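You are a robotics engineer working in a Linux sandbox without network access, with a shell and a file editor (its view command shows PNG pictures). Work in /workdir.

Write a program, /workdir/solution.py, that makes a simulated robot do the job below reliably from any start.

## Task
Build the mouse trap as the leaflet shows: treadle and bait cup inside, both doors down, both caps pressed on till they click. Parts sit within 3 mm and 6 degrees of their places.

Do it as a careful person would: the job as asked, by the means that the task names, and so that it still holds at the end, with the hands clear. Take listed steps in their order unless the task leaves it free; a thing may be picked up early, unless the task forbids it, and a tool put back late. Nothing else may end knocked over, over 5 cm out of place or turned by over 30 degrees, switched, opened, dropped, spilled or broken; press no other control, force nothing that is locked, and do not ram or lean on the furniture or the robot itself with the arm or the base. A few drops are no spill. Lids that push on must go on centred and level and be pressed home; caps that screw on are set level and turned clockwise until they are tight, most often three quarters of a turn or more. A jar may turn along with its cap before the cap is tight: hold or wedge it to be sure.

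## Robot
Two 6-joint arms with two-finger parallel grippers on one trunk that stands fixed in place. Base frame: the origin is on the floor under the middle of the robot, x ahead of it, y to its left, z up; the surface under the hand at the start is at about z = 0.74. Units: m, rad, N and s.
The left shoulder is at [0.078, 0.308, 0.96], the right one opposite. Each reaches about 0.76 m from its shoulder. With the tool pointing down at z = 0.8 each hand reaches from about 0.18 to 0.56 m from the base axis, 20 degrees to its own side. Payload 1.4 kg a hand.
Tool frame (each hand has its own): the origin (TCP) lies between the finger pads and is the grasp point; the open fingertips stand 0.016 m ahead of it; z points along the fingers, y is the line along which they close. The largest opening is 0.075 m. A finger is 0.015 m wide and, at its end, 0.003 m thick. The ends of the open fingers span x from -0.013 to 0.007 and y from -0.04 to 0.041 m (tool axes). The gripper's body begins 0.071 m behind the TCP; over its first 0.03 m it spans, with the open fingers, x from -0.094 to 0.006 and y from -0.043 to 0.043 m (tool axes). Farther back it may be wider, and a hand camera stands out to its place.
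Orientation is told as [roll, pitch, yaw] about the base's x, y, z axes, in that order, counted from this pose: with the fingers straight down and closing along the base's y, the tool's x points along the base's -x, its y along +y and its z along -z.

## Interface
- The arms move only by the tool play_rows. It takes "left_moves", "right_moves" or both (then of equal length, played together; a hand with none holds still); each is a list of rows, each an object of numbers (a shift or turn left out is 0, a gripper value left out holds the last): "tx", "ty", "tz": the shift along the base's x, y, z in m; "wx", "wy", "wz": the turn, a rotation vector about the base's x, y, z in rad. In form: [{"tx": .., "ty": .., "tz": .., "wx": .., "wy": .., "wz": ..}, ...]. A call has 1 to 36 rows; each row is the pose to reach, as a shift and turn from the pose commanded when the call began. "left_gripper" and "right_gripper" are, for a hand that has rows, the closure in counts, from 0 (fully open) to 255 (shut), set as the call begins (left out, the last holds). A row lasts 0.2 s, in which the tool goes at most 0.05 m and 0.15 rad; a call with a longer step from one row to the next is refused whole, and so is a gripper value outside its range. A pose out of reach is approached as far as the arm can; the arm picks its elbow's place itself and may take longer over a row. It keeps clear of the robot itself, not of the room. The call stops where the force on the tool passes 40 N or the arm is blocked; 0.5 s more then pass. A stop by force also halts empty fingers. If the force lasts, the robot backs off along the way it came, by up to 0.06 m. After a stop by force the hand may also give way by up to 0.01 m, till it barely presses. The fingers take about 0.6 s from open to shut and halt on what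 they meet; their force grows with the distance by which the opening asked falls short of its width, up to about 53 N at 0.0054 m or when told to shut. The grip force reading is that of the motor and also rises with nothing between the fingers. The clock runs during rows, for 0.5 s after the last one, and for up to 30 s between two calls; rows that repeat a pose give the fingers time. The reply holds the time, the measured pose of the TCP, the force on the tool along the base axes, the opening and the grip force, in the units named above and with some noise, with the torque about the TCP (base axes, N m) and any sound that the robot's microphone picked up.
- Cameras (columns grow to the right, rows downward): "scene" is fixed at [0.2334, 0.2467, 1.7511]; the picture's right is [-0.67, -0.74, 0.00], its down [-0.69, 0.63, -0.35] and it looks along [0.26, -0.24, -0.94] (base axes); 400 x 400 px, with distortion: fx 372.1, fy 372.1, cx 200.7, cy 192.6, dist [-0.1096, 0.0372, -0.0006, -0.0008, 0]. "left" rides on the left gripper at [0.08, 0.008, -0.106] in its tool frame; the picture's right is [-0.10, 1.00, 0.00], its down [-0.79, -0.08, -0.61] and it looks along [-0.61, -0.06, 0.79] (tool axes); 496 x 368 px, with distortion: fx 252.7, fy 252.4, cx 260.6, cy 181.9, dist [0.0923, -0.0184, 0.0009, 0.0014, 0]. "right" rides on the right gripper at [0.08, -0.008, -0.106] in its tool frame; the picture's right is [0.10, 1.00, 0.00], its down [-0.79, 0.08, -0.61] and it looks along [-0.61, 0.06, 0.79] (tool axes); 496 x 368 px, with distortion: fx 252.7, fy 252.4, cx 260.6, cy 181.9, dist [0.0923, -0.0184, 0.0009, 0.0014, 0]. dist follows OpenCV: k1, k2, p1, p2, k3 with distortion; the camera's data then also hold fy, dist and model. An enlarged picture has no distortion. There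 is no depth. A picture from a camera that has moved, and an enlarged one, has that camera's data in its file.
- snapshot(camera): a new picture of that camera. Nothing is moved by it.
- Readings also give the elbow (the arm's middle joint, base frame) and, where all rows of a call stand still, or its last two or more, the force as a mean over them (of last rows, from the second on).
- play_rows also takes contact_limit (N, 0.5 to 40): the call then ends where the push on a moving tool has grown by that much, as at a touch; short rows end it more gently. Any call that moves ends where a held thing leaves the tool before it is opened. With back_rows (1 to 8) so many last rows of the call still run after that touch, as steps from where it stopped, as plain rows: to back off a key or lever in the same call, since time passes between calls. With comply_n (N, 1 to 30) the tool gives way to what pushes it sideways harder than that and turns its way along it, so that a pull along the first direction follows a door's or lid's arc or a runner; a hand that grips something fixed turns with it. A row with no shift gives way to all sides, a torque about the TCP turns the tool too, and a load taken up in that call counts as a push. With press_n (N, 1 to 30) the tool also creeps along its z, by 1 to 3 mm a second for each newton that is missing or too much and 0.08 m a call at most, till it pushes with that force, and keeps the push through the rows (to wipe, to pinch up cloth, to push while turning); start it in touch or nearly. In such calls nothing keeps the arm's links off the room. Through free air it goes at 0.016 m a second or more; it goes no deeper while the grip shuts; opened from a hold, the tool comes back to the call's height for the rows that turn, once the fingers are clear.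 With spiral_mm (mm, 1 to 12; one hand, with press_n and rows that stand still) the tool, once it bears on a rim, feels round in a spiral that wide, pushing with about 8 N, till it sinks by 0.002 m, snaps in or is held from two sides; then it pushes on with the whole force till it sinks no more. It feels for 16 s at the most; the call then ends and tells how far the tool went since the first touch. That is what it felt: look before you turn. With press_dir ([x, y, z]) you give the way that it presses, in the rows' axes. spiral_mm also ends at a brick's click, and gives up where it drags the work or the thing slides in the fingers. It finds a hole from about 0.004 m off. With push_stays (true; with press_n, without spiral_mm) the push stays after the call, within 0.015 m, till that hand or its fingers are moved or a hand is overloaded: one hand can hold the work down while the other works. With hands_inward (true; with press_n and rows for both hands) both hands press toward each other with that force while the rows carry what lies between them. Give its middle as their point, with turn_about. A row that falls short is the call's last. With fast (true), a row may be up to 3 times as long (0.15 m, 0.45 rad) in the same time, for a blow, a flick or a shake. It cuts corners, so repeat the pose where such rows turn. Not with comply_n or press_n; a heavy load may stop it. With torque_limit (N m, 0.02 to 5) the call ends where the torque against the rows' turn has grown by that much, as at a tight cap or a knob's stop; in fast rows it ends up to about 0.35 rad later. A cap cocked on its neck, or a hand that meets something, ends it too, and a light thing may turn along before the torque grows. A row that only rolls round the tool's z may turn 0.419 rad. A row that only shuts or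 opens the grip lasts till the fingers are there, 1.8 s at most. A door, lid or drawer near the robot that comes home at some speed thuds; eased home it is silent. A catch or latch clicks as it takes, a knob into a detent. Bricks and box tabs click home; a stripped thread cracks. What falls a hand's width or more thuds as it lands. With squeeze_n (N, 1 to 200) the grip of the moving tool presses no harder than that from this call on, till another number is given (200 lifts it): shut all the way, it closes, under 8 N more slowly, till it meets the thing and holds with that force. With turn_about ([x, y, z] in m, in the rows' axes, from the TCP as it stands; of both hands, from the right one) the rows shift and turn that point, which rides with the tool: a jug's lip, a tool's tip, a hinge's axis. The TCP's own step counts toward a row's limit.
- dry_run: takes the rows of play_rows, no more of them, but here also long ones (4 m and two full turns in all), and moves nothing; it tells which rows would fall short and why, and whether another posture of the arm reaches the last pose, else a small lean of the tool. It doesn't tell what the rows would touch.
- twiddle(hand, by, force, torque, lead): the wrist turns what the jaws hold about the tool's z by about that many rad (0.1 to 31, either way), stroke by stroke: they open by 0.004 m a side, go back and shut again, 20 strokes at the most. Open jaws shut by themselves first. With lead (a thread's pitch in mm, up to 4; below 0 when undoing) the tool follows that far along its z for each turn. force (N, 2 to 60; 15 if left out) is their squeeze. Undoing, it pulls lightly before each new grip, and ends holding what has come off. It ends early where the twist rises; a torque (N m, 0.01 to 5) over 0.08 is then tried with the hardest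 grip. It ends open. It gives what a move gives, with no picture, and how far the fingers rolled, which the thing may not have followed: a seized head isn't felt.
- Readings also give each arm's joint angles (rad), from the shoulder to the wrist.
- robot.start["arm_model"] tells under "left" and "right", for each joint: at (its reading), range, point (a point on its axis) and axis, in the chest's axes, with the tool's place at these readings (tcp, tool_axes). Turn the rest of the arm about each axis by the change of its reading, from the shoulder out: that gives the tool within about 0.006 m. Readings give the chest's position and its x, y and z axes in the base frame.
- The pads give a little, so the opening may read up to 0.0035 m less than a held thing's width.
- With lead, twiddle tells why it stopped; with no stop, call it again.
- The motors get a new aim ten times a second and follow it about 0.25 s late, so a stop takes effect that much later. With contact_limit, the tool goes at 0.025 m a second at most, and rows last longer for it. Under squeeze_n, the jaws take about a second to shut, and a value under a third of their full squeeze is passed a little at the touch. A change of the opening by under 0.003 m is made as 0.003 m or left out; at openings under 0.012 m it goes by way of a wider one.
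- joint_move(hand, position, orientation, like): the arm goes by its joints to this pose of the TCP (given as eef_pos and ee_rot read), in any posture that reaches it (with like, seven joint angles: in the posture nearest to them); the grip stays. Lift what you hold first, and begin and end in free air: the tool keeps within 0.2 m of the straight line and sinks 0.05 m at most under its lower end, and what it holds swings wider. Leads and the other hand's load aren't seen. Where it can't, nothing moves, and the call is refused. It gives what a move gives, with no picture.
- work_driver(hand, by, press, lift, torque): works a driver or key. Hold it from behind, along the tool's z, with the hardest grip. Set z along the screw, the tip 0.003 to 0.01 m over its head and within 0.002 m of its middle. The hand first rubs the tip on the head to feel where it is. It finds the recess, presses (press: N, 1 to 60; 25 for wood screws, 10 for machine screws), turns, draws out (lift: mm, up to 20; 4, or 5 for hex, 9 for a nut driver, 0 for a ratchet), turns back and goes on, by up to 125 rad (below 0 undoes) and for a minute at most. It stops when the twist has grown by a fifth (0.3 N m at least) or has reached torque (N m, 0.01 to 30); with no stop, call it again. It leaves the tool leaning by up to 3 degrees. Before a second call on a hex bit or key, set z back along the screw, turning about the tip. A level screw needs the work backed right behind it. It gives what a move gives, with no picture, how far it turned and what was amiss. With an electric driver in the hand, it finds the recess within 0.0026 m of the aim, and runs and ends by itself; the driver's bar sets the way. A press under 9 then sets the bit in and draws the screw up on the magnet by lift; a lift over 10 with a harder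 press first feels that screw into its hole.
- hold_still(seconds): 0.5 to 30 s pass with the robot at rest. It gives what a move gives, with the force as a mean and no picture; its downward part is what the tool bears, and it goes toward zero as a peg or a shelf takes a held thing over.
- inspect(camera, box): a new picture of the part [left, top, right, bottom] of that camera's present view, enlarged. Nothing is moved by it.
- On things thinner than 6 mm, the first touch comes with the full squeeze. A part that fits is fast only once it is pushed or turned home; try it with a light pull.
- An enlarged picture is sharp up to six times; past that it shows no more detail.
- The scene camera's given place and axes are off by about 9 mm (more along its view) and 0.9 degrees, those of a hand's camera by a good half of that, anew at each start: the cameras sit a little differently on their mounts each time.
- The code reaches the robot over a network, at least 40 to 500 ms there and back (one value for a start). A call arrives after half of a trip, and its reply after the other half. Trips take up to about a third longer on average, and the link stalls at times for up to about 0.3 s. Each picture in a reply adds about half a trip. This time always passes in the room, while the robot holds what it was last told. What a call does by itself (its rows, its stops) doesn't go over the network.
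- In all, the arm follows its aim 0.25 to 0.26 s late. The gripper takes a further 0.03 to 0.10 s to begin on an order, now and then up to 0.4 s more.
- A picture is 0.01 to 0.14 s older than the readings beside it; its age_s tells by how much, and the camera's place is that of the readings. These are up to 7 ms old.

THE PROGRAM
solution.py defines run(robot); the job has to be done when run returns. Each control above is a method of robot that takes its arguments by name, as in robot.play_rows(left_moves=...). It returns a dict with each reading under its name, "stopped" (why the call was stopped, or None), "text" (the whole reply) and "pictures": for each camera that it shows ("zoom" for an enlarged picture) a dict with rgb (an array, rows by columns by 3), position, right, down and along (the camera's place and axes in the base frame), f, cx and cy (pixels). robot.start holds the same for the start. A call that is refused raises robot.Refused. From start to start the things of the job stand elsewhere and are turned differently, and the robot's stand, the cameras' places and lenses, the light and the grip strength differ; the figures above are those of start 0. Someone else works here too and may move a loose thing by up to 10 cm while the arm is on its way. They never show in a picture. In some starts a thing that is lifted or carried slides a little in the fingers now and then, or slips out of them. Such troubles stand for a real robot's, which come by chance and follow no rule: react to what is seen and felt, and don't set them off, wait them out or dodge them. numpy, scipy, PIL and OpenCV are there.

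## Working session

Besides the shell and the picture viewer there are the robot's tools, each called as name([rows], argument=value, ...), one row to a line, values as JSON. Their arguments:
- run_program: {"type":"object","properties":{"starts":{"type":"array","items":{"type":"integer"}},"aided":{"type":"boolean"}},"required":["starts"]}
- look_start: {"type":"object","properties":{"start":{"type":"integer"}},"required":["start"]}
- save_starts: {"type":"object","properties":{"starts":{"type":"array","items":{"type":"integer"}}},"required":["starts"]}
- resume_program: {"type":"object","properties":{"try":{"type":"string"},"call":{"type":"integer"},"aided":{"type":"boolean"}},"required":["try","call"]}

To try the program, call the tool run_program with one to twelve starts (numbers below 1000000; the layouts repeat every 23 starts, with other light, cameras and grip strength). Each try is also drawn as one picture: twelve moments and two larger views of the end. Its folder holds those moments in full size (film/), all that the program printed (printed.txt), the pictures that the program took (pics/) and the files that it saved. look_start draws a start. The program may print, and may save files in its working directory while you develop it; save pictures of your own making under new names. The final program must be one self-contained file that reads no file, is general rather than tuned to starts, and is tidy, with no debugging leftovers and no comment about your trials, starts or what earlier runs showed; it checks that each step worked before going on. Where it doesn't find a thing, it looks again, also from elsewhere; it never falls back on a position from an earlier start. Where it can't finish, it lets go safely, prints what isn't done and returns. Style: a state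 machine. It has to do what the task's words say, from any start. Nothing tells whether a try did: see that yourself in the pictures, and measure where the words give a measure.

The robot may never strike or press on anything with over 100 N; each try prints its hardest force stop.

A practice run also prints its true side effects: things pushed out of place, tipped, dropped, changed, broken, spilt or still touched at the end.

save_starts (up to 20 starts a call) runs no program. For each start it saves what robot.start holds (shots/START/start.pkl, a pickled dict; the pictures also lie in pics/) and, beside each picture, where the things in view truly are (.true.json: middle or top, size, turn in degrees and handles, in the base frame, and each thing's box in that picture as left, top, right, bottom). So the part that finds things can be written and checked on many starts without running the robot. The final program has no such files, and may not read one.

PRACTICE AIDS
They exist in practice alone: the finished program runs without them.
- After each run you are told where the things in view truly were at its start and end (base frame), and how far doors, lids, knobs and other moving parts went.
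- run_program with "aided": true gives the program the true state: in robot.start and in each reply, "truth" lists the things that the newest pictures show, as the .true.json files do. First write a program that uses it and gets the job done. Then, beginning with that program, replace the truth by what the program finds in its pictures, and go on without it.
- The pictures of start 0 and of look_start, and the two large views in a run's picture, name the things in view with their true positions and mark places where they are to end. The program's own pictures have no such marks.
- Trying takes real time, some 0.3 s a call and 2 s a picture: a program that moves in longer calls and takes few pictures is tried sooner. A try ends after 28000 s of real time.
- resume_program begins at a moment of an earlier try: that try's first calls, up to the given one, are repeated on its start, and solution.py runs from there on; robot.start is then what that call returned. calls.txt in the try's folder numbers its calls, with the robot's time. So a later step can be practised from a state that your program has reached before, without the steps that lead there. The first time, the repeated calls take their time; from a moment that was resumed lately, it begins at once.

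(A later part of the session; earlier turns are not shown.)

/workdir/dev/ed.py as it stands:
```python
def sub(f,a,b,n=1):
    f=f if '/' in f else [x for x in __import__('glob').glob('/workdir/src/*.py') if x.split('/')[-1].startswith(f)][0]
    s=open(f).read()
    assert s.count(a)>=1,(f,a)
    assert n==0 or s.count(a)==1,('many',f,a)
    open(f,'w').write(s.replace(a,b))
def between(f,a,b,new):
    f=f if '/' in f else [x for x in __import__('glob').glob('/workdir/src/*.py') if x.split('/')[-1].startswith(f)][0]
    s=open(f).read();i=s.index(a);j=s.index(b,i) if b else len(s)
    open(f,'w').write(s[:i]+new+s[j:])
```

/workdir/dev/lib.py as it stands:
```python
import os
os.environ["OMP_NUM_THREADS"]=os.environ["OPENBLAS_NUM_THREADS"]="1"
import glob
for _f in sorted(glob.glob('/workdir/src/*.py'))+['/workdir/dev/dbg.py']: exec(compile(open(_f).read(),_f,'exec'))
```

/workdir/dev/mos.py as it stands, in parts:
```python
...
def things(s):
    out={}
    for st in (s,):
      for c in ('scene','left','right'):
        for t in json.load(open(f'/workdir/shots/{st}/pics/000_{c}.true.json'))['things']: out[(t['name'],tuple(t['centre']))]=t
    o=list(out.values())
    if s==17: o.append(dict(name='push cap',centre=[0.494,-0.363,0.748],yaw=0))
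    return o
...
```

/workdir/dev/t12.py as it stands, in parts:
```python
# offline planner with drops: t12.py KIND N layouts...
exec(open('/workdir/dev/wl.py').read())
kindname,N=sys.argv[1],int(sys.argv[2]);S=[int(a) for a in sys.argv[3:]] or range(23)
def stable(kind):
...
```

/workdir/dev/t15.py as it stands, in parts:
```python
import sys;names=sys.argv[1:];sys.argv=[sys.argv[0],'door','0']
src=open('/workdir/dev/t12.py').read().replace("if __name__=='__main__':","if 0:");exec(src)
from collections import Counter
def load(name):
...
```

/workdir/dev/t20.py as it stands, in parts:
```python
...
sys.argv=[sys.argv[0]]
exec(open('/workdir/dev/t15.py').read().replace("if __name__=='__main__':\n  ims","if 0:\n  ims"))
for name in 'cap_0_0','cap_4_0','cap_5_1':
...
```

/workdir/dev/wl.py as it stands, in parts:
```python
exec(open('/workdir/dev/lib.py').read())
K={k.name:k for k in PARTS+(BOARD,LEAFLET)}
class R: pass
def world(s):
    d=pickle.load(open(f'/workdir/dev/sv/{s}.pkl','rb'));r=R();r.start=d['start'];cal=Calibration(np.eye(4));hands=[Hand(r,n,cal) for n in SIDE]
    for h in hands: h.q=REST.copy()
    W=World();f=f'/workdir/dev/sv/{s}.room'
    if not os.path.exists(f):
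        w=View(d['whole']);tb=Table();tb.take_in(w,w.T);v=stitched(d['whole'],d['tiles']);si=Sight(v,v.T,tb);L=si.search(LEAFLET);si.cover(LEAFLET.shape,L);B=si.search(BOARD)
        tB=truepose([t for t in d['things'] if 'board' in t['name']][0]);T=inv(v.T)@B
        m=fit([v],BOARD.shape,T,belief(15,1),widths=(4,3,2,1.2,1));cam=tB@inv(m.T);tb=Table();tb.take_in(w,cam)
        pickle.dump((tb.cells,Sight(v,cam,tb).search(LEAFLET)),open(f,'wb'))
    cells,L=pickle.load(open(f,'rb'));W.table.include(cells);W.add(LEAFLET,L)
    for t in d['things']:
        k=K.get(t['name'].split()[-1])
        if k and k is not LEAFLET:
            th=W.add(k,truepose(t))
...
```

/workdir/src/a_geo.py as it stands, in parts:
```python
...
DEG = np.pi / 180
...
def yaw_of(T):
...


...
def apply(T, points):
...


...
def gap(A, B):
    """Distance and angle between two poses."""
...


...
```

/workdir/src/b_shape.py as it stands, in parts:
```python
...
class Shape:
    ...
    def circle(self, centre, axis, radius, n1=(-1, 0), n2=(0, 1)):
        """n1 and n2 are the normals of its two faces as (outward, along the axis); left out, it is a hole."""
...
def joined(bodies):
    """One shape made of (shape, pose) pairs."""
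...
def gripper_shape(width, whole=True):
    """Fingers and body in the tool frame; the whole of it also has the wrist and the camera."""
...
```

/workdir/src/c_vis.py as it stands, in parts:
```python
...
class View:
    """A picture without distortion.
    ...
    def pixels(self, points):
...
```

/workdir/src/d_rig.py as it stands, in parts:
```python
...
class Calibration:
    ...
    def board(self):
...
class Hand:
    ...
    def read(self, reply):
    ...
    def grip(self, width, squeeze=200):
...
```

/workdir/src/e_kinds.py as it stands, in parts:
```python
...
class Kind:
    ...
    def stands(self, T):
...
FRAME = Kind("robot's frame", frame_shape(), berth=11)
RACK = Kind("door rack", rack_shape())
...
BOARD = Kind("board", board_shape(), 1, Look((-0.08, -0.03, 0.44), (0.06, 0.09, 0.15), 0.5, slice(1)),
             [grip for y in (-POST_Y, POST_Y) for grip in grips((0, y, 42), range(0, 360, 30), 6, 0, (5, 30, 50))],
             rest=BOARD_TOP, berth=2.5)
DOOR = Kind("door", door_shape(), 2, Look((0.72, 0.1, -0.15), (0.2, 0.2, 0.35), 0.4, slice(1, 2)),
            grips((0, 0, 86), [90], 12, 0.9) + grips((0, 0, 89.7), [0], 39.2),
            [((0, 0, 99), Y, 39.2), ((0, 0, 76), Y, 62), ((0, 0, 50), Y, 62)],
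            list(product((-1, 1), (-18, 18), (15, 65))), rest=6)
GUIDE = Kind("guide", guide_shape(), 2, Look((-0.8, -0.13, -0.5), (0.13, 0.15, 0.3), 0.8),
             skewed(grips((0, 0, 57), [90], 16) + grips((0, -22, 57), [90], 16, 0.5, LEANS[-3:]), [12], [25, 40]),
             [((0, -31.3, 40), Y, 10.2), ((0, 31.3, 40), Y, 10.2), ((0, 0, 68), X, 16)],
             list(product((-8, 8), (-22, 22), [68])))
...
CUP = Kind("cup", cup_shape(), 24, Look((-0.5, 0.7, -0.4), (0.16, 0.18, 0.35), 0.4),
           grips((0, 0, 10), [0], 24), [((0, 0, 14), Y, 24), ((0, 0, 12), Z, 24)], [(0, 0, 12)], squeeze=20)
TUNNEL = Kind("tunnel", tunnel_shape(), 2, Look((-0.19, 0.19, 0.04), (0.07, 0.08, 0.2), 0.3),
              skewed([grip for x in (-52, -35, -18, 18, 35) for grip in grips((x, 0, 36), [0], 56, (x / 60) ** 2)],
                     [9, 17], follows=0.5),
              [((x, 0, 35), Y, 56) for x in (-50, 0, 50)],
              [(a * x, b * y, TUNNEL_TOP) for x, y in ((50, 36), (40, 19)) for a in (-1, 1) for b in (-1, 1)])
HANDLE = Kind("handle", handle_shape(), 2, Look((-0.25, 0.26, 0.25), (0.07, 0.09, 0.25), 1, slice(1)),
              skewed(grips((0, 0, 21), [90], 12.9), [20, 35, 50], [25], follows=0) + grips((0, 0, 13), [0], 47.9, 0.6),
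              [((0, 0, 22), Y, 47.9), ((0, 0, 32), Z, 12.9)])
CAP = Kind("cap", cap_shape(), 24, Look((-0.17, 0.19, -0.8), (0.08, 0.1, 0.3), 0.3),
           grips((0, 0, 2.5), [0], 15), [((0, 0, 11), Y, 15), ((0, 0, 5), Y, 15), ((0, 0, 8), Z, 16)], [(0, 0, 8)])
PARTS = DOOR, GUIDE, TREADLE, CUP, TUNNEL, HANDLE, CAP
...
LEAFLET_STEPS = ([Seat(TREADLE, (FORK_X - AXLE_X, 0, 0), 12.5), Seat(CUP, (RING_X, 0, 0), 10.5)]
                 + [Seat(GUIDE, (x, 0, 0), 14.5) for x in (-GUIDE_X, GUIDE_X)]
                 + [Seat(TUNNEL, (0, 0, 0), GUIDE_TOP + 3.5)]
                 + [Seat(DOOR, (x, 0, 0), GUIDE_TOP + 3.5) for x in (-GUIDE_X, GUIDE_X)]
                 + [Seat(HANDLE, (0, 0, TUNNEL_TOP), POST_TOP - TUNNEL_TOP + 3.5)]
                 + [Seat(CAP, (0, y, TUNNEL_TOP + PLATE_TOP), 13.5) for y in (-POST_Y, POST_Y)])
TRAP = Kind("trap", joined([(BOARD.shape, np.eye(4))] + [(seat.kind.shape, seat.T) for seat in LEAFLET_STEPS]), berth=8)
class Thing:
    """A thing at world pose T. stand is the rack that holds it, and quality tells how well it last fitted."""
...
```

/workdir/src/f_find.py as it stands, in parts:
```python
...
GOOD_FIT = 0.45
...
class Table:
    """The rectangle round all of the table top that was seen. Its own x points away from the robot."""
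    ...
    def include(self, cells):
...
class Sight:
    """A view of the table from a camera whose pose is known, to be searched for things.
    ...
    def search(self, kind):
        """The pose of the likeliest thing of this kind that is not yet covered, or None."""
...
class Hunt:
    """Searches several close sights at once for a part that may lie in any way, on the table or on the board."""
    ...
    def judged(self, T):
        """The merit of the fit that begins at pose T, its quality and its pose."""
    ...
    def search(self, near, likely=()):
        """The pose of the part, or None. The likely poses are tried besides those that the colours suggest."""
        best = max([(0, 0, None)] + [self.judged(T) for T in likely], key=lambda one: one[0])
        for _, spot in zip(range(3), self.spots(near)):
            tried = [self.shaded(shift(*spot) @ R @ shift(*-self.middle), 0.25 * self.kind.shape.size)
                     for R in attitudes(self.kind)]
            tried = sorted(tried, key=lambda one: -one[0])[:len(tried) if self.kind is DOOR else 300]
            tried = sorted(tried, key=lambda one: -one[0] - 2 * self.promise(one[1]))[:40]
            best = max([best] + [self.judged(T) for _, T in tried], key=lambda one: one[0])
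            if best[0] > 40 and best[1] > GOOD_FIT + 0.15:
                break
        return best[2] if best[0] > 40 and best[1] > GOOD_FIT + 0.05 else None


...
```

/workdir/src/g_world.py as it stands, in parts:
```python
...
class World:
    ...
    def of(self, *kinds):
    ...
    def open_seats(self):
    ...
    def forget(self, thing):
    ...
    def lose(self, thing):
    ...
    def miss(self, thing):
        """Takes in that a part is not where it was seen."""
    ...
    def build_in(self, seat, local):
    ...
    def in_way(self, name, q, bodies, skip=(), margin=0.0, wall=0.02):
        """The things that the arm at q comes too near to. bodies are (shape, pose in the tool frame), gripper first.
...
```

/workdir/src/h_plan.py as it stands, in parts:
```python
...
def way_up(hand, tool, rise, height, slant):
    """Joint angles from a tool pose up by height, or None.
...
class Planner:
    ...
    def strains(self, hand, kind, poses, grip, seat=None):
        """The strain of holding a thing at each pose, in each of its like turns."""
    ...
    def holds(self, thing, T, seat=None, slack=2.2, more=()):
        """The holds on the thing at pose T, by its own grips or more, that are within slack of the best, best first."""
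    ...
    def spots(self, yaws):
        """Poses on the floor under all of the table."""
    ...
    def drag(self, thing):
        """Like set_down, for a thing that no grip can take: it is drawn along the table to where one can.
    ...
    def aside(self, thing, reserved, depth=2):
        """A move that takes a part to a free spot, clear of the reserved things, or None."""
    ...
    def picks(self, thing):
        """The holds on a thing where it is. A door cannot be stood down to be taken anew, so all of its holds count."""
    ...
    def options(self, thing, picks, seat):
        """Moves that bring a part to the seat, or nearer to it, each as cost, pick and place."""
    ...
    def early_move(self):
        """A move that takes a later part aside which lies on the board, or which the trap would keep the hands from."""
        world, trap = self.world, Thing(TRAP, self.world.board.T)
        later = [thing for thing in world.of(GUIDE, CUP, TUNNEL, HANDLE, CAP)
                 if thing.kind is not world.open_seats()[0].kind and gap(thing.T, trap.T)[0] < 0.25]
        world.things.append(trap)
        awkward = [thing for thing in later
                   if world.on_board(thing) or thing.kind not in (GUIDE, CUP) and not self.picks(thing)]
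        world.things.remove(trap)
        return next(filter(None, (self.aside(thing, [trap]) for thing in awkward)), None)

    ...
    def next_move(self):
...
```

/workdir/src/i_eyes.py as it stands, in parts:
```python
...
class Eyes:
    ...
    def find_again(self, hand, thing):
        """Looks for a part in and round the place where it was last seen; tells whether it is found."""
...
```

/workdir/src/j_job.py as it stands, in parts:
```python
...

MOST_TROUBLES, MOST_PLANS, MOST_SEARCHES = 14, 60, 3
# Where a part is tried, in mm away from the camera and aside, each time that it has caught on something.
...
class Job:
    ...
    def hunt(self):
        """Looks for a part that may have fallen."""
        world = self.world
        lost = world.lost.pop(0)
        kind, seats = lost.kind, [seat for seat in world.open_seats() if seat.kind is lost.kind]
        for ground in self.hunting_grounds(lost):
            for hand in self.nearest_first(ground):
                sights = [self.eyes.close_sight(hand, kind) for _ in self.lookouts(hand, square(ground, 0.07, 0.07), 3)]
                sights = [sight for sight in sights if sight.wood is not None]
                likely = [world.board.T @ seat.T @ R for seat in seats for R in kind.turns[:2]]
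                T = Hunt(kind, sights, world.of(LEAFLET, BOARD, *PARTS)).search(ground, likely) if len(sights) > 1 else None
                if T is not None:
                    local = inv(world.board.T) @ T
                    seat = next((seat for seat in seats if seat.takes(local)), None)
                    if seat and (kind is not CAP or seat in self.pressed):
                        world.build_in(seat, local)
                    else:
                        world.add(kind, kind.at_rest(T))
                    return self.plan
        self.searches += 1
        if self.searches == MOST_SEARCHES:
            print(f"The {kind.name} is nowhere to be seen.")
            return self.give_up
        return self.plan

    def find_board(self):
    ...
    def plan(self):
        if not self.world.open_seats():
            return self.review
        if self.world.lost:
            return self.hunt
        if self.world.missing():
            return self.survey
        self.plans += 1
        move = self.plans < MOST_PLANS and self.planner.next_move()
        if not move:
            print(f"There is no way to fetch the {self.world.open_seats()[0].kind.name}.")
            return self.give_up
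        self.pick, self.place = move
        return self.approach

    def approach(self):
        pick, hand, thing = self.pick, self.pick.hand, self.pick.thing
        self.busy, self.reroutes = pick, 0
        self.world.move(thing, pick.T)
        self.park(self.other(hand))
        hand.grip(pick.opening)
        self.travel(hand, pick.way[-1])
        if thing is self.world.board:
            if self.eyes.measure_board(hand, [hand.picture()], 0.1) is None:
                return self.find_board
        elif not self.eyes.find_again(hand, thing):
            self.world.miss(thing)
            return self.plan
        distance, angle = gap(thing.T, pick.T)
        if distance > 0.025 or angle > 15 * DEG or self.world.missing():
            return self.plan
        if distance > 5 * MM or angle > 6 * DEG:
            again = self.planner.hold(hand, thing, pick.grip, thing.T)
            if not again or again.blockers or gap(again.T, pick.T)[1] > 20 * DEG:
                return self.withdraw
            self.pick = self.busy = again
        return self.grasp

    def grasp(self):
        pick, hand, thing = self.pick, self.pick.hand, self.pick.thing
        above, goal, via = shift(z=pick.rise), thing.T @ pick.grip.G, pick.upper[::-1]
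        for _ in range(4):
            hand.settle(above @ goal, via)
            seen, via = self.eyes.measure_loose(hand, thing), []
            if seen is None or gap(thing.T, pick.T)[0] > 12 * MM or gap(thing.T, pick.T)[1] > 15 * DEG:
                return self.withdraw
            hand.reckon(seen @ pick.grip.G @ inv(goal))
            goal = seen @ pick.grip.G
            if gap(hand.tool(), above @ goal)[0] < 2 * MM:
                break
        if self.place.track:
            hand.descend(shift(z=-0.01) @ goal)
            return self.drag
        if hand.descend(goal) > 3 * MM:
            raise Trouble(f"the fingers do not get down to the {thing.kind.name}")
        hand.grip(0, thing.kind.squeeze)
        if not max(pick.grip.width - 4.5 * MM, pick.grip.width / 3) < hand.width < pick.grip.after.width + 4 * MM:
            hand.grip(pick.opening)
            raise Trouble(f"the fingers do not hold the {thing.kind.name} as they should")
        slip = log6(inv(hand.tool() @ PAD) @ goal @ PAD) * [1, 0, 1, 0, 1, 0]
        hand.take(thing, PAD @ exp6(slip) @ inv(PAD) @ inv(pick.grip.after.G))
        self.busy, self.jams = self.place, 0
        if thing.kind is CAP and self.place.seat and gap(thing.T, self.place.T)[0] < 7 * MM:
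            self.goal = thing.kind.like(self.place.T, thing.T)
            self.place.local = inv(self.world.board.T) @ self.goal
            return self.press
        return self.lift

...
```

```bash
cd /workdir/dev; PYTHONPATH=. python /tmp/e1.py; cat t15.py; cat > t21.py <<'EOF'
exec(open('/workdir/dev/t15.py').read().replace("if __name__=='__main__':\n  ims","if 0:\n  ims").replace("sys.argv[1],int(sys.argv[2])","'x',0")) if 0 else None
exec(open('/workdir/dev/wl.py').read())
W,hands,P,cal=world(10)
for t in W.things[1:]: print(t.kind.name,t.T[:3,3].round(3),round(yaw_of(t.T)/DEG))
print(W.table.low,W.table.high,yaw_of(W.table.T)/DEG)
for cap in W.of(CAP):
    print(cap.T[:2,3],len(P.picks(cap)))
    for h in hands:
        for g in CAP.grips:
            st=P.strains(h,CAP,cap.T,g)
            if np.isfinite(st).any():
                k=np.argsort(st)[:12];k=k[np.isfinite(st[k])]
                why=[]
                for j in k[:24]:
                    T=cap.T@CAP.turns[j];tool=T@g.G;way=way_up(h,tool,0.025,0.12,0.7)
                    why.append('noway' if way is None else ','.join({o.kind.name[:5] for q in way for o in W.in_way(h.name,q,[(gripper_shape(0.034),np.eye(4))],[cap])}) or 'ok')
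                print(h.name,round(np.arccos(-g.G[2,2])/DEG),np.isfinite(st).sum(),why)
EOF
python t21.py
```

```text
import sys;names=sys.argv[1:];sys.argv=[sys.argv[0],'door','0']
src=open('/workdir/dev/t12.py').read().replace("if __name__=='__main__':","if 0:");exec(src)
from collections import Counter
def load(name):
    s=int(name.split('_')[1]);W,hands,P,cal=world(s);things,built=pickle.load(open(f'/workdir/dev/sv/stuck_{name}.pkl','rb'));W.things=[W.frame];KK={**K,'door rack':RACK}
    for n,T in things:
        th=Thing(KK[n],T);W.things.append(th)
        if n=='board': W.board=th
    for th in W.of(DOOR):
        th.stand=next((r for r in W.of(RACK) if gap(r.T,th.T)[0]<1e-3),None)
    for k,T in built: W.build_in(LEAFLET_STEPS[k],T)
    return W,hands,P,cal
def plan_view(W,label):
    im=np.full((420,500,3),255,np.uint8);px=lambda P:np.int32(np.c_[250-P[:,1]*420,400-P[:,0]*420])
    c=np.array([(W.table.low[0],W.table.low[1]),(W.table.high[0],W.table.low[1]),(W.table.high[0],W.table.high[1]),(W.table.low[0],W.table.high[1])])@W.table.T[:2,:2].T
    cv2.polylines(im,[px(c)],True,(0,0,0))
    for t in W.things:
        for k,cs in enumerate(t.shape.corners):
            col={'door':(0,0,255) if k else (90,90,90),'door rack':(0,150,200),'leaflet':(200,200,200),'board':(150,200,230) if k==0 else (60,120,60)}.get(t.kind.name,(200,80,0))
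            cv2.fillConvexPoly(im,cv2.convexHull(px(apply(t.T,cs))),col)
    cv2.putText(im,label,(4,14),0,0.5,(0,0,0));return im
if __name__=='__main__':
  ims=[]
  for name in names:
    W,hands,P,cal=load(name);ims.append(plan_view(W,name));kind=W.open_seats()[0].kind
    for th in W.of(kind):
        picks=P.picks(th);why=Counter()
        for h in hands:
            for g in (pinched(kind,th.T) if th.fallen() else kind.grips):
                if not np.isfinite(P.strains(h,kind,th.T,g)[0]): why['reach']+=1;continue
                op=np.clip(g.width+10*MM,0,OPEN);q=inverse(h.name,th.T@g.G)
                why[','.join(t.kind.name[-5:] for t in W.in_way(h.name,q,[(gripper_shape(op),np.eye(4))],[th],-MM)) or 'free']+=1
        print(name,th.T[:2,3].round(2),len(picks),[(p.hand.name[0],round(np.arccos(-p.grip.G[2,2])/DEG),round(p.grip.width/MM),len(p.blockers)) for p in picks][:6],dict(why))
  sheet(ims,'/workdir/dev/o.png',4)
leaflet [ 0.63  -0.343  0.742] -135
board [ 0.422 -0.182  0.754] 20
treadle [ 0.295 -0.086  0.74 ] 25
cup [ 0.491 -0.011  0.74 ] -111
tunnel [ 0.603 -0.071  0.74 ] -6
handle [ 0.426 -0.362  0.74 ] 139
guide [0.653 0.074 0.74 ] -149
door [ 0.254 -0.397  0.746] -135
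door rack [ 0.254 -0.397  0.746] -135
guide [0.536 0.071 0.74 ] -117
door [ 0.214 -0.436  0.746] -135
door rack [ 0.214 -0.436  0.746] -135
cap [ 0.175 -0.27   0.74 ] -105
cap [ 0.254 -0.14   0.74 ] -11
[ 0.1945 -0.3889] [0.792  0.7354] -45.0
[ 0.175 -0.27 ] 1
left 36 7 ['robot', 'robot', 'robot', 'robot', 'robot', 'robot', 'robot']
left 46 8 ['robot', 'robot', 'robot', 'robot', 'robot', 'robot', 'robot', 'robot']
left 54 9 ['robot', 'robot', 'robot', 'robot', 'robot', 'cap,robot', 'robot', 'board,robot', 'robot']
left 62 9 ['robot', 'robot', 'robot', 'robot', 'robot', 'robot', 'robot', 'robot', 'robot']
right 36 17 ['robot', 'ok', 'robot', 'robot', 'robot', 'door ,robot', 'robot', 'door ,door,robot', 'robot', 'door ,door,robot', 'robot', 'door ,door,robot']
right 15 15 ['robot', 'robot', 'robot', 'robot', 'robot', 'robot', 'robot', 'door,robot', 'robot', 'door,robot', 'robot', 'door,robot']
right 0 13 ['robot', 'robot', 'robot', 'robot', 'robot', 'robot', 'robot', 'robot', 'robot', 'robot', 'robot', 'robot']
right 12 2 ['robot', 'door,robot']
right 24 2 ['noway', 'noway']
right 36 1 ['noway']
[ 0.254 -0.14 ] 13
left 36 4 ['board,tread', 'robot', 'tread', 'robot']
left 15 6 ['ok', 'robot', 'robot', 'ok', 'ok', 'robot']
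left 0 11 ['robot', 'robot', 'robot', 'robot', 'robot', 'robot', 'robot', 'robot', 'robot', 'robot', 'robot']
left 12 15 ['ok', 'robot', 'ok', 'robot', 'ok', 'robot', 'robot', 'robot', 'robot', 'robot', 'robot', 'robot']
left 24 14 ['ok', 'robot', 'ok', 'robot', 'ok', 'robot', 'ok', 'robot', 'ok', 'robot', 'ok', 'robot']
left 36 14 ['robot', 'robot', 'ok', 'robot', 'ok', 'robot', 'ok', 'robot', 'ok', 'robot', 'ok', 'robot']
left 46 12 ['robot', 'robot', 'ok', 'robot', 'ok', 'robot', 'ok', 'robot', 'ok', 'robot', 'ok', 'noway']
left 54 12 ['robot', 'robot', 'robot', 'robot', 'robot', 'robot', 'robot', 'robot', 'robot', 'robot', 'noway', 'noway']
left 62 11 ['robot', 'robot', 'robot', 'robot', 'robot', 'robot', 'robot', 'robot', 'robot', 'robot', 'noway']
right 36 18 ['tread', 'board', 'board', 'robot', 'tread', 'board,tread', 'board', 'robot', 'tread', 'board,tread', 'tread', 'tread']
right 15 18 ['ok', 'ok', 'ok', 'ok', 'ok', 'ok', 'ok', 'ok', 'ok', 'robot', 'ok', 'robot']
right 0 16 ['robot', 'robot', 'robot', 'ok', 'robot', 'ok', 'robot', 'ok', 'robot', 'ok', 'robot', 'robot']
right 12 15 ['robot', 'robot', 'robot', 'ok', 'robot', 'ok', 'robot', 'ok', 'robot', 'ok', 'robot', 'robot']
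right 24 14 ['robot', 'robot', 'robot', 'robot', 'robot', 'ok', 'robot', 'ok', 'robot', 'ok', 'robot', 'ok']
right 36 12 ['robot', 'robot', 'robot', 'robot', 'robot', 'ok', 'robot', 'ok', 'robot', 'ok', 'robot', 'noway']
right 46 7 ['robot', 'ok', 'robot', 'ok', 'robot', 'noway', 'noway']
right 54 5 ['robot', 'robot', 'noway', 'noway', 'noway']
right 62 3 ['noway', 'noway', 'noway']
```

```bash
cd /workdir/dev; cat > t21.py <<'EOF'
exec(open('/workdir/dev/wl.py').read())
W,hands,P,cal=world(10)
cap=W.of(CAP)[0]
p=P.picks(cap)[0];print(p.hand.name,p.cost,p.blockers,(p.T@p.grip.G).round(2))
print('aside',P.aside(cap,[Thing(TRAP,W.board.T)]))
W.things.append(Thing(TRAP,W.board.T));print(len(P.picks(cap)))
W.things.pop()
for t in W.of(*PARTS):
    if t is not cap and t.kind is not DOOR: W.forget(t)
for t in W.of(DOOR): W.things.remove(t)
for s in LEAFLET_STEPS[:-1]: W.build_in(s,s.T)
print(len(P.picks(cap)),len(P.holds(cap,W.board.T@LEAFLET_STEPS[-1].T,LEAFLET_STEPS[-1])))
print(P.options(cap,P.picks(cap),LEAFLET_STEPS[-1]))
print(P.drag(cap))
print(FRAME.shape.corners[0].min(0),FRAME.shape.corners[0].max(0))
for c in FRAME.shape.corners: print(c.min(0),c.max(0))
EOF
python t21.py;  cat /tmp/n1.txt /tmp/n2.txt
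```

```text
right 1.2222146436443715 [] [[-0.81  0.   -0.59  0.18]
 [ 0.    1.    0.   -0.27]
 [ 0.59  0.   -0.81  0.76]
 [ 0.    0.    0.    1.  ]]
aside (<__main__.Hold object at 0x7f1f71737890>, <__main__.Hold object at 0x7f1f71737750>)
0
0 13
[]
(inf, None, None)
[-0.08  -0.435  0.797] [0.161 0.435 0.861]
[-0.08  -0.435  0.797] [0.161 0.435 0.861]
[-0.05  -0.03   0.861] [0.01 0.03 1.5 ]
[ 0.015 -0.345  0.861] [ 0.105 -0.255  0.991]
[0.015 0.255 0.861] [0.105 0.345 0.991]
10 90s  tre:R0h43 cup:R24h34 gui:L36h32 gui:L46h49 tun:R36h112 doo:R12h116 doo:R24h62 han:R0h81 cap:R12h118 STUCK
```

```bash
cd /workdir/dev; PYTHONPATH=. python - <<'EOF'
from ed import *
sub('h_','''        later = [thing for thing in world.of(GUIDE, CUP, TUNNEL, HANDLE, CAP)
                 if thing.kind is not world.open_seats()[0].kind and gap(thing.T, trap.T)[0] < 0.25]
''','''        later = [thing for thing in world.of(GUIDE, CUP, TUNNEL, HANDLE, CAP) if thing.kind is not world.open_seats()[0].kind]
''')
EOF
grep -E "HUNTED|INJECTED" ../runs/033_start77/notes.txt | cut -c1-200; ls ../runs/033_start77/hunts; grep -n -A32 "def _hunt\|Hunt.search\|class Hunt" trace.py | head -70
```

```text
[187 341s] INJECTED treadle carry [ 0.46  -0.015  0.81 ] w 0.0
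[240 390s]  HUNTED 1 treadle [(359, 0.79), (359, 0.79), (359, 0.79), (357, 0.79)] at [ 0.462 -0.024  0.754] up [-0.08  0.16  0.98] low 10.0 truth[ 5.4 -3.9 -2.7] yaw-1
[519 902s] INJECTED tunnel carry [0.424 0.039 0.911] w 0.0
[588 960s]  HUNTED 2 tunnel [(206, 0.71), (206, 0.71), (126, 0.56), (101, 0.5)] at [ 0.451 -0.     0.755] up [ 0.01 -0.03  1.  ] low 13.7 truth[ 5.5 -3.6  1.1] yaw-2
[729 1203s] INJECTED handle carry [ 0.368 -0.169  0.795] w 0.0
[782 1247s]  HUNTED 3 handle [(67, 0.65), (56, 0.61), (53, 0.57), (52, 0.52)] at [ 0.452 -0.007  0.82 ] up [ 0.29  0.   -0.96] low 43.4 truth[112.5 139.9  53.9] yaw54
1.jpg
1.pkl
2.jpg
2.pkl
3.jpg
3.pkl
78:def _hunt(s, r, near, likely=()):
79-    _os.makedirs('hunts', exist_ok=True); _G['h'] = _G.get('h', 0) + 1
80-    js = sorted(_G['js'], key=lambda j: -j[0]); _G['js'] = []
81-    ims = []
82-    for v in s.views:
83-        T = js[0][2] if js else None
84-        im = _draw(v, s.kind.shape, T, s.screens) if T is not None else v.rgb[::-1, ::-1, ::-1].copy()
85-        c = v.size - v.pixels(apply(v.at, apply(T, s.kind.shape.middle) if r is not None else np.r_[near[:2], 0.76])); h = 250 if r is not None else 480
86-        ims.append(cv2.resize(window(im, c - h, c + h), (500, 500), interpolation=cv2.INTER_AREA))
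87-    cv2.imwrite('hunts/%d.jpg' % _G['h'], np.hstack(ims))
88-    _pk.dump(dict(kind=s.kind.name, near=near, likely=likely, T=r, table=(t := s.sights[0].table).cells, things=[(th.kind.name, th.T) for th in _G['job'].world.things[1:]], built=[(st.kind.name, T) for st, T in _G['job'].world.built.items()],
89-        sights=[dict(png=cv2.imencode('.png', g.view.rgb)[1].tobytes(), blind=cv2.imencode('.png', g.view.blind)[1].tobytes(), f=g.view.f, centre=g.view.centre, camera=g.camera) for g in s.sights]), open('hunts/%d.pkl' % _G['h'], 'wb'))
90-    note(' HUNTED', _G['h'], s.kind.name, [(round(float(j[0])), round(float(j[1]), 2)) for j in js[:4]], 'NONE' if r is None else 'at %s up %s low %.1f' % (r[:3, 3].round(3), r[2, :3].round(2), (lowest(s.kind.shape, r) - TABLE_Z) / MM) + _truth(_G['job'].robot, s.kind, r))
91-_G['js'] = []
92-_wrap(Hunt, 'judged', lambda s, r, T: _G['js'].append(r))
93-_wrap(Hunt, 'search', _hunt)
94-_wrap(Job, '__init__', lambda s, r, robot: _G.update(job=s))
```

View /workdir/runs/033_start77/hunts/3.jpg

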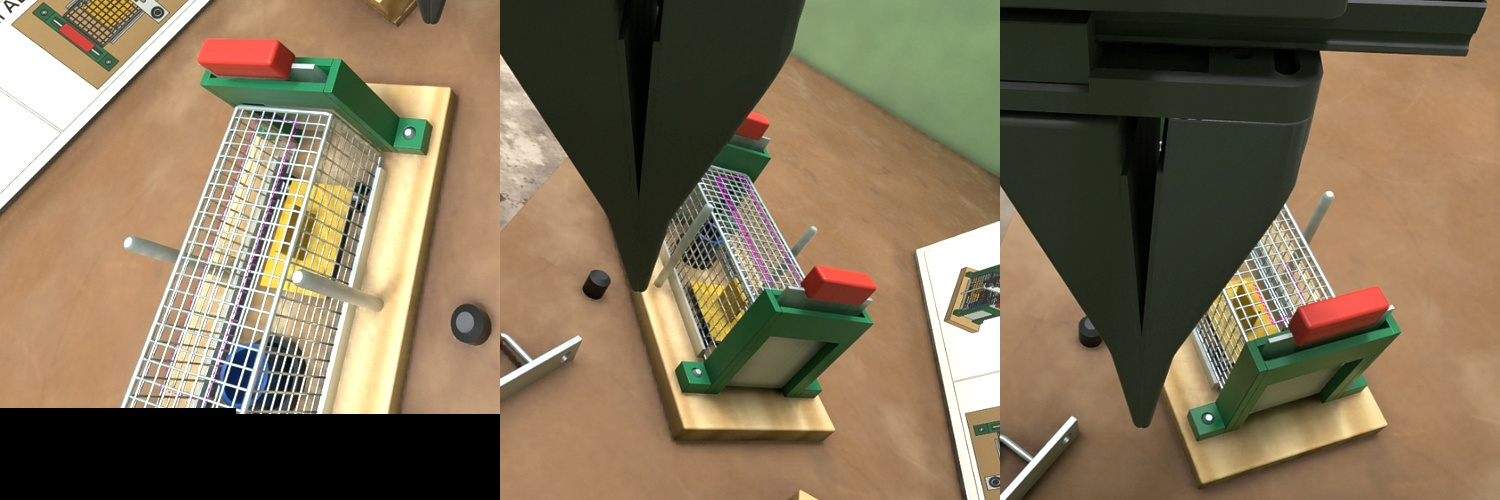

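```bash
cd /workdir/runs; grep -H HUNTED */notes.txt | sed -E 's#/notes.txt:\[[0-9]+ [0-9]+s\] +HUNTED##; s/\), \([0-9]+, [0-9.]+\), \([0-9]+, [0-9.]+\)\]/)]/; s/  +/ /g; s/at \[[^]]*\] //' | sort -k3,3 -s | grep -v 033_start78 | cut -c1-120; cat /tmp/n1.txt /tmp/n2.txt; ls ../dev/*.py | xargs grep -l "hunts/" 
```

```text
021_start54 2 cap [(0, 0.21), (0, 0.14)] NONE
021_start54 3 cap [(23, 0.52), (21, 0.58)] up [ 0.76 0.02 -0.65] low 67.6 truth[ 114.3 -207.4 68.6] yaw6
021_start56 2 cap [(0, 0.24), (0, 0.26)] NONE
021_start56 3 cap [(8, 0.54), (6, 0.47)] up [ 0.98 0.04 -0.21] low 44.6 truth[228.7 114.8 44.9] yaw-1
021_start57 2 cap [(138, 0.84), (138, 0.84)] up [-0.02 -0.02 1. ] low -1.0 truth[ 1.7 8.5 -0.8] yaw-2
026_start60 7 cap [(0, 0.18), (0, 0.27)] NONE
026_start60 8 cap [(126, 0.88), (126, 0.88)] up [-0.01 0.02 1. ] low 0.9 truth[-1.2 -9.6 1.1] yaw0
026_start60 9 cap [(0, 0.0), (0, 0.0)] NONE
026_start60 10 cap [(112, 0.9), (110, 0.91)] up [ 0.02 0. -1. ] low -1.4 truth[-3.5 -8.4 -1.3] yaw-7
033_start79 5 cap [(104, 0.95), (99, 0.94)] up [0.04 0.01 1. ] low 79.0 truth[-6. 1.7 -0.7] yaw-5
021_start54 1 cup [(128, 0.86), (128, 0.86)] up [-0.1 0.05 0.99] low 5.6 truth[ 8.2 -3. -7.3] yaw3
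021_start57 3 cup [(196, 0.86), (196, 0.86)] up [ 0.5 -0.32 0.81] low 16.0 truth[-3.7 7.8 2.1] yaw-4
021_start57 4 cup [(161, 0.89), (160, 0.89)] up [-0.03 0.02 1. ] low -3.6 truth[-4.7 9. -3.3] yaw3
019_start50 1 door [(204, 0.81), (204, 0.8)] up [ 1. -0.05 0.07] low -2.9 truth[-1. 3.1 -0.9] yaw4
019_start50 2 door [(228, 0.8), (227, 0.8)] up [-0.99 0.03 0.1 ] low 0.0 truth[-10.7 8.2 3. ] yaw1
019_start50 3 door [(9, 0.38), (7, 0.37)] NONE
019_start50 4 door [(282, 0.79), (281, 0.79)] up [-1. -0.04 0.07] low -2.0 truth[-11.4 7.3 -0.2] yaw1
019_start50 5 door [(276, 0.82), (276, 0.81)] up [-1. 0.04 0.06] low -3.6 truth[-8. 7.5 -2. ] yaw3
019_start50 6 door [(174, 0.81), (1, 0.35)] up [ 1. -0.03 0.05] low -3.9 truth[-6.6 5.4 -3.2] yaw3
019_start50 7 door [(275, 0.8), (275, 0.8)] up [-1. 0.06 0.07] low -3.0 truth[-8.1 6.3 -0.3] yaw4
021_start55 2 door [(126, 0.69), (124, 0.68)] up [-0. -0.01 1. ] low 14.1 truth[ 8.4 -0.3 0.5] yaw1
026_start60 5 door [(7, 0.39), (0, 0.0)] NONE
026_start60 6 door [(229, 0.77), (229, 0.77)] up [ 1. -0.03 0.06] low 0.2 truth[-0.2 -9. 1.5] yaw1
026_start61 1 door [(294, 0.81), (294, 0.81)] up [1. 0.01 0.06] low -3.6 truth[-1.9 7.9 -2.8] yaw0
033_start79 1 door [(227, 0.75), (227, 0.75)] up [-1. -0.04 0.01] low -3.8 truth[-4.3 0.9 -1.5] yaw-2
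033_start79 2 door [(294, 0.79), (294, 0.79)] up [1. 0.05 0.05] low -2.8 truth[-5. -2.3 -1.5] yaw-3
033_start79 3 door [(233, 0.79), (232, 0.79)] up [-1. -0.04 0.06] low -1.2 truth[-6.9 -0.7 -0.2] yaw-2
033_start79 4 door [(290, 0.79), (287, 0.79)] up [ 1. -0.04 0.07] low 0.2 truth[-5.7 1. 2.1] yaw3
033_start80 2 door [(139, 0.77), (12, 0.41)] up [-1. 0.03 0.05] low -3.8 truth[-4.2 15.6 -2.9] yaw4
033_start80 3 door [(236, 0.82), (235, 0.81)] up [-1. -0.04 0.09] low -1.6 truth[-10.7 10.7 1.2] yaw-1
019_start48 1 guide [(435, 0.78), (435, 0.78)] up [0. 0. 1.] low 2.5 truth[11.6 -1.3 2.8] yaw-0
019_start48 2 guide [(211, 0.67), (211, 0.67)] up [-0. -0. 1.] low 13.4 truth[ 9.5 -2.4 -0.4] yaw-0
021_start57 5 guide [(391, 0.79), (391, 0.79)] up [0.01 0.01 1. ] low -0.6 truth[-9.9 9.4 -0.2] yaw1
021_start58 1 guide [(294, 0.8), (293, 0.8)] up [-0.98 0.03 0.18] low -0.7 truth[ 7.3 2. -2.4] yaw-6
021_start58 2 guide [(0, 0.36), (0, 0.36)] NONE
021_start58 3 guide [(0, 0.13), (0, 0.13)] NONE
021_start58 4 guide [(413, 0.81), (413, 0.81)] up [-1. 0. -0.02] low -2.5 truth[ 8.1 1.3 -1.8] yaw50
021_start58 5 guide [(527, 0.81), (526, 0.81)] up [-1. -0. 0.01] low -1.3 truth[ 9.5 1.8 -1. ] yaw-2
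021_start59 1 guide [(291, 0.71), (291, 0.71)] up [-0. 0. 1.] low 3.5 truth[ 3.3 -6.6 3.7] yaw-1
021_start59 2 guide [(302, 0.77), (301, 0.77)] up [0.92 0.04 0.39] low 12.1 truth[ 4.1 -8.7 -4.1] yaw5
021_start59 3 guide [(294, 0.68), (293, 0.68)] up [0.01 0. 1. ] low -3.9 truth[ 4.9 -4.4 -3.8] yaw0
021_start59 4 guide [(224, 0.76), (223, 0.76)] up [-0.86 0.04 0.52] low 11.4 truth[ 4.5 -7.2 0.2] yaw3
021_start59 5 guide [(406, 0.78), (406, 0.78)] up [1. 0.02 0.04] low -2.0 truth[ 4. -5.8 0.3] yaw-2
026_start60 2 guide [(316, 0.77), (316, 0.77)] up [-0.01 -0.01 1. ] low 14.3 truth[ 3.9 -7.2 0.8] yaw-1
026_start60 3 guide [(228, 0.72), (228, 0.72)] up [0.01 0.01 1. ] low 0.8 truth[ 6.5 -6.7 1.2] yaw-0
021_start57 1 handle [(228, 0.75), (210, 0.73)] up [0.01 0.03 1. ] low 1.5 truth[-5.1 7.5 3.4] yaw2
033_start77 3 handle [(67, 0.65), (56, 0.61)] up [ 0.29 0. -0.96] low 43.4 truth[112.5 139.9 53.9] yaw54
033_start80 1 handle [(270, 0.87), (270, 0.87)] up [0.02 0.02 1. ] low -1.4 truth[-5. 8.9 -0.2] yaw2
019_start49 1 treadle [(239, 0.78), (238, 0.77)] up [-0.29 0.31 0.91] low 1.2 truth[ 4.2 15.2 1.1] yaw1
021_start56 1 treadle [(375, 0.79), (374, 0.79)] up [0.01 0.01 1. ] low -1.9 truth[-4.5 1.5 -1.4] yaw-0
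026_start60 1 treadle [(210, 0.65), (207, 0.65)] up [-0.08 0.14 0.99] low 8.5 truth[ 6.9 -2.1 -4.3] yaw-0
033_start77 1 treadle [(359, 0.79), (359, 0.79)] up [-0.08 0.16 0.98] low 10.0 truth[ 5.4 -3.9 -2.7] yaw-1
021_start55 1 tunnel [(289, 0.72), (281, 0.68)] up [0.4 0.4 0.82] low 19.3 truth[ 8.5 -1.2 -0.7] yaw5
021_start58 6 tunnel [(472, 0.79), (472, 0.79)] up [0.01 0. 1. ] low -2.2 truth[ 5.3 -4.7 -1.4] yaw-1
026_start60 4 tunnel [(390, 0.69), (389, 0.68)] up [0. 0.01 1. ] low -2.2 truth[ 7.8 -6.5 -1.8] yaw-1
026_start66 1 tunnel [(309, 0.84), (309, 0.84)] up [-0.01 0.03 1. ] low 19.0 truth[ 3. -5.2 -2.5] yaw-0
029_start18 1 tunnel [(512, 0.74), (512, 0.74)] up [ 0. -0.03 1. ] low -3.2 truth[ 5.9 -16.6 -2.3] yaw-2
033_start77 2 tunnel [(206, 0.71), (206, 0.71)] up [ 0.01 -0.03 1. ] low 13.7 truth[ 5.5 -3.6 1.1] yaw-2
10 90s  tre:R0h43 cup:R24h34 gui:L36h32 gui:L46h49 tun:R36h112 doo:R12h116 doo:R24h62 han:R0h81 cap:R12h118 STUCK
5 199s  han:R12h24> boa:R30h38> tre:L12h36 cup:L24h60 gui:L12h23 gui:L36h88 tun:L24h36 doo:R0h111 doo:R24h62 han:R12h59 cap:R12h96 cap:R12h126
../dev/trace.py
```

```bash
cd /workdir/dev; PYTHONPATH=. python - <<'EOF'
from ed import *
sub('f_','''        best = max([(0, 0, None)] + [self.judged(T) for T in likely], key=lambda one: one[0])
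        for _, spot in zip(range(3), self.spots(near)):''','''        best = max([(0, 0, None)] + [self.judged(T) for T in likely], key=lambda one: one[0])
        needed = min(1500 * self.kind.shape.size, 100)
        for spot in islice(self.spots(near), 4):''')
sub('f_','''            if best[0] > 40 and best[1] > GOOD_FIT + 0.15:
                break
        return best[2] if best[0] > 40 and''','''            if best[0] > 1.5 * needed and best[1] > GOOD_FIT + 0.2:
                break
        return best[2] if best[0] > needed and''')
sub('j_','= 14, 60, 3','= 14, 60, 5')
sub('j_','''        self.searches += 1
        if self.searches == MOST_SEARCHES:
            print(f"The {kind.name} is nowhere to be seen.")
            return self.give_up
        return self.plan
''','''        return self.seek_anew(f"The {kind.name} is nowhere to be seen.")

    def seek_anew(self, reason):
        print(reason)
        self.searches += 1
        return self.plan if self.searches < MOST_SEARCHES else self.give_up
''')
sub('j_','''        self.plans += 1
        move = self.plans < MOST_PLANS and self.planner.next_move()
        if not move:
            print(f"There is no way to fetch the {self.world.open_seats()[0].kind.name}.")
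            return self.give_up
''','''        self.plans += 1
        if self.plans == MOST_PLANS:
            return self.give_up
        move, kind = self.planner.next_move(), self.world.open_seats()[0].kind
        if not move:
            for thing in self.world.of(kind):
                self.world.miss(thing)
            return self.seek_anew(f"There is no way to fetch the {kind.name}.")
''')
sub('j_','''        elif not self.eyes.find_again(hand, thing):
            self.world.miss(thing)''','''        elif not self.eyes.find_again(hand, thing) and thing.kind.stands(thing.T):
            self.world.miss(thing)''')
sub('j_','''            if seen is None or gap(thing.T, pick.T)[0] > 12''','''            if seen is None and not thing.kind.stands(thing.T):
                self.world.lose(thing)
            if seen is None or gap(thing.T, pick.T)[0] > 12''')
EOF
cat > t22.py <<'EOF'
# replay a saved hunt: t22.py RUN N
exec(open('/workdir/dev/wl.py').read())
d=pickle.load(open(glob.glob(f'/workdir/runs/*{sys.argv[1]}*/hunts/{sys.argv[2]}.pkl')[0],'rb'))
KK={**K,'door rack':RACK};kind=K[d['kind']];tb=Table();tb.include(d['table'])
things=[Thing(KK[n],T) for n,T in d['things']];board=[t for t in things if t.kind is BOARD][0]
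board.shape=joined([(BOARD.shape,np.eye(4))]+[(K[n].shape,T) for n,T in d['built']])
sights=[]
for g in d['sights']:
    rgb=cv2.imdecode(np.frombuffer(g['png'],np.uint8),1)
    v=View(dict(rgb=rgb,f=g['f'],cx=g['centre'][0],cy=g['centre'][1],position=g['camera'][:3,3],right=g['camera'][:3,0],down=g['camera'][:3,1],along=g['camera'][:3,2]))
    v.blind=cv2.imdecode(np.frombuffer(g['blind'],np.uint8),0)
    sights.append(Sight(v,g['camera'],tb,[t for t in things if t.kind is not BOARD and t.kind is not RACK],[board]))
H=Hunt(kind,sights,[t for t in things if t.kind is not RACK]);t0=time.time()
print('near',d['near'].round(3),[s.round(3) for s in islice(H.spots(d['near']),6)])
js=[];oj=H.judged
H.judged=lambda T:(js.append(oj(T)),js[-1])[1]
T=H.search(d['near'],d['likely']);js.sort(key=lambda j:-j[0])
print(None if T is None else (T[:3,3].round(3),T[2,:3].round(2)),[(round(j[0]),round(j[1],2),j[2][:3,3].round(3)) for j in js[:3]],time.time()-t0)
EOF
python t22.py 033_start77 3
```

```text
near [ 0.374 -0.166  0.778] [array([ 0.286, -0.102,  0.788]), array([ 0.47 , -0.014,  0.8  ]), array([ 0.274, -0.182,  0.744]), array([ 0.314, -0.226,  0.848]), array([ 0.326, -0.138,  0.848]), array([ 0.266, -0.038,  0.744])]
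None [(62, np.float64(0.65), array([ 0.448, -0.004,  0.81 ])), (33, np.float64(0.55), array([ 0.456, -0.006,  0.817])), (33, np.float64(0.65), array([0.444, 0.008, 0.804]))] 137.5862627029419
```

```bash
cd /workdir/dev; python - <<'EOF'
import sys;sys.argv=['','033_start77','3']
exec(open('t22.py').read().split("print('near'")[0])
ims=[]
for s,e in zip(H.sights,H.evidence):
    im=s.view.rgb[...,::-1].copy()
    for p in islice(H.spots(d['near']),6): cv2.circle(im,s.view.pixels(apply(s.back,p)).astype(int).tolist(),12,(255,0,255),3)
    ims.append(np.vstack([cv2.resize(x,(620,460),interpolation=cv2.INTER_AREA) for x in (im,np.dstack([np.uint8(np.clip(127+127*e,0,255))]*3))]))
cv2.imwrite('o.png',np.hstack(ims))
EOF
```

```text
(no output)
```

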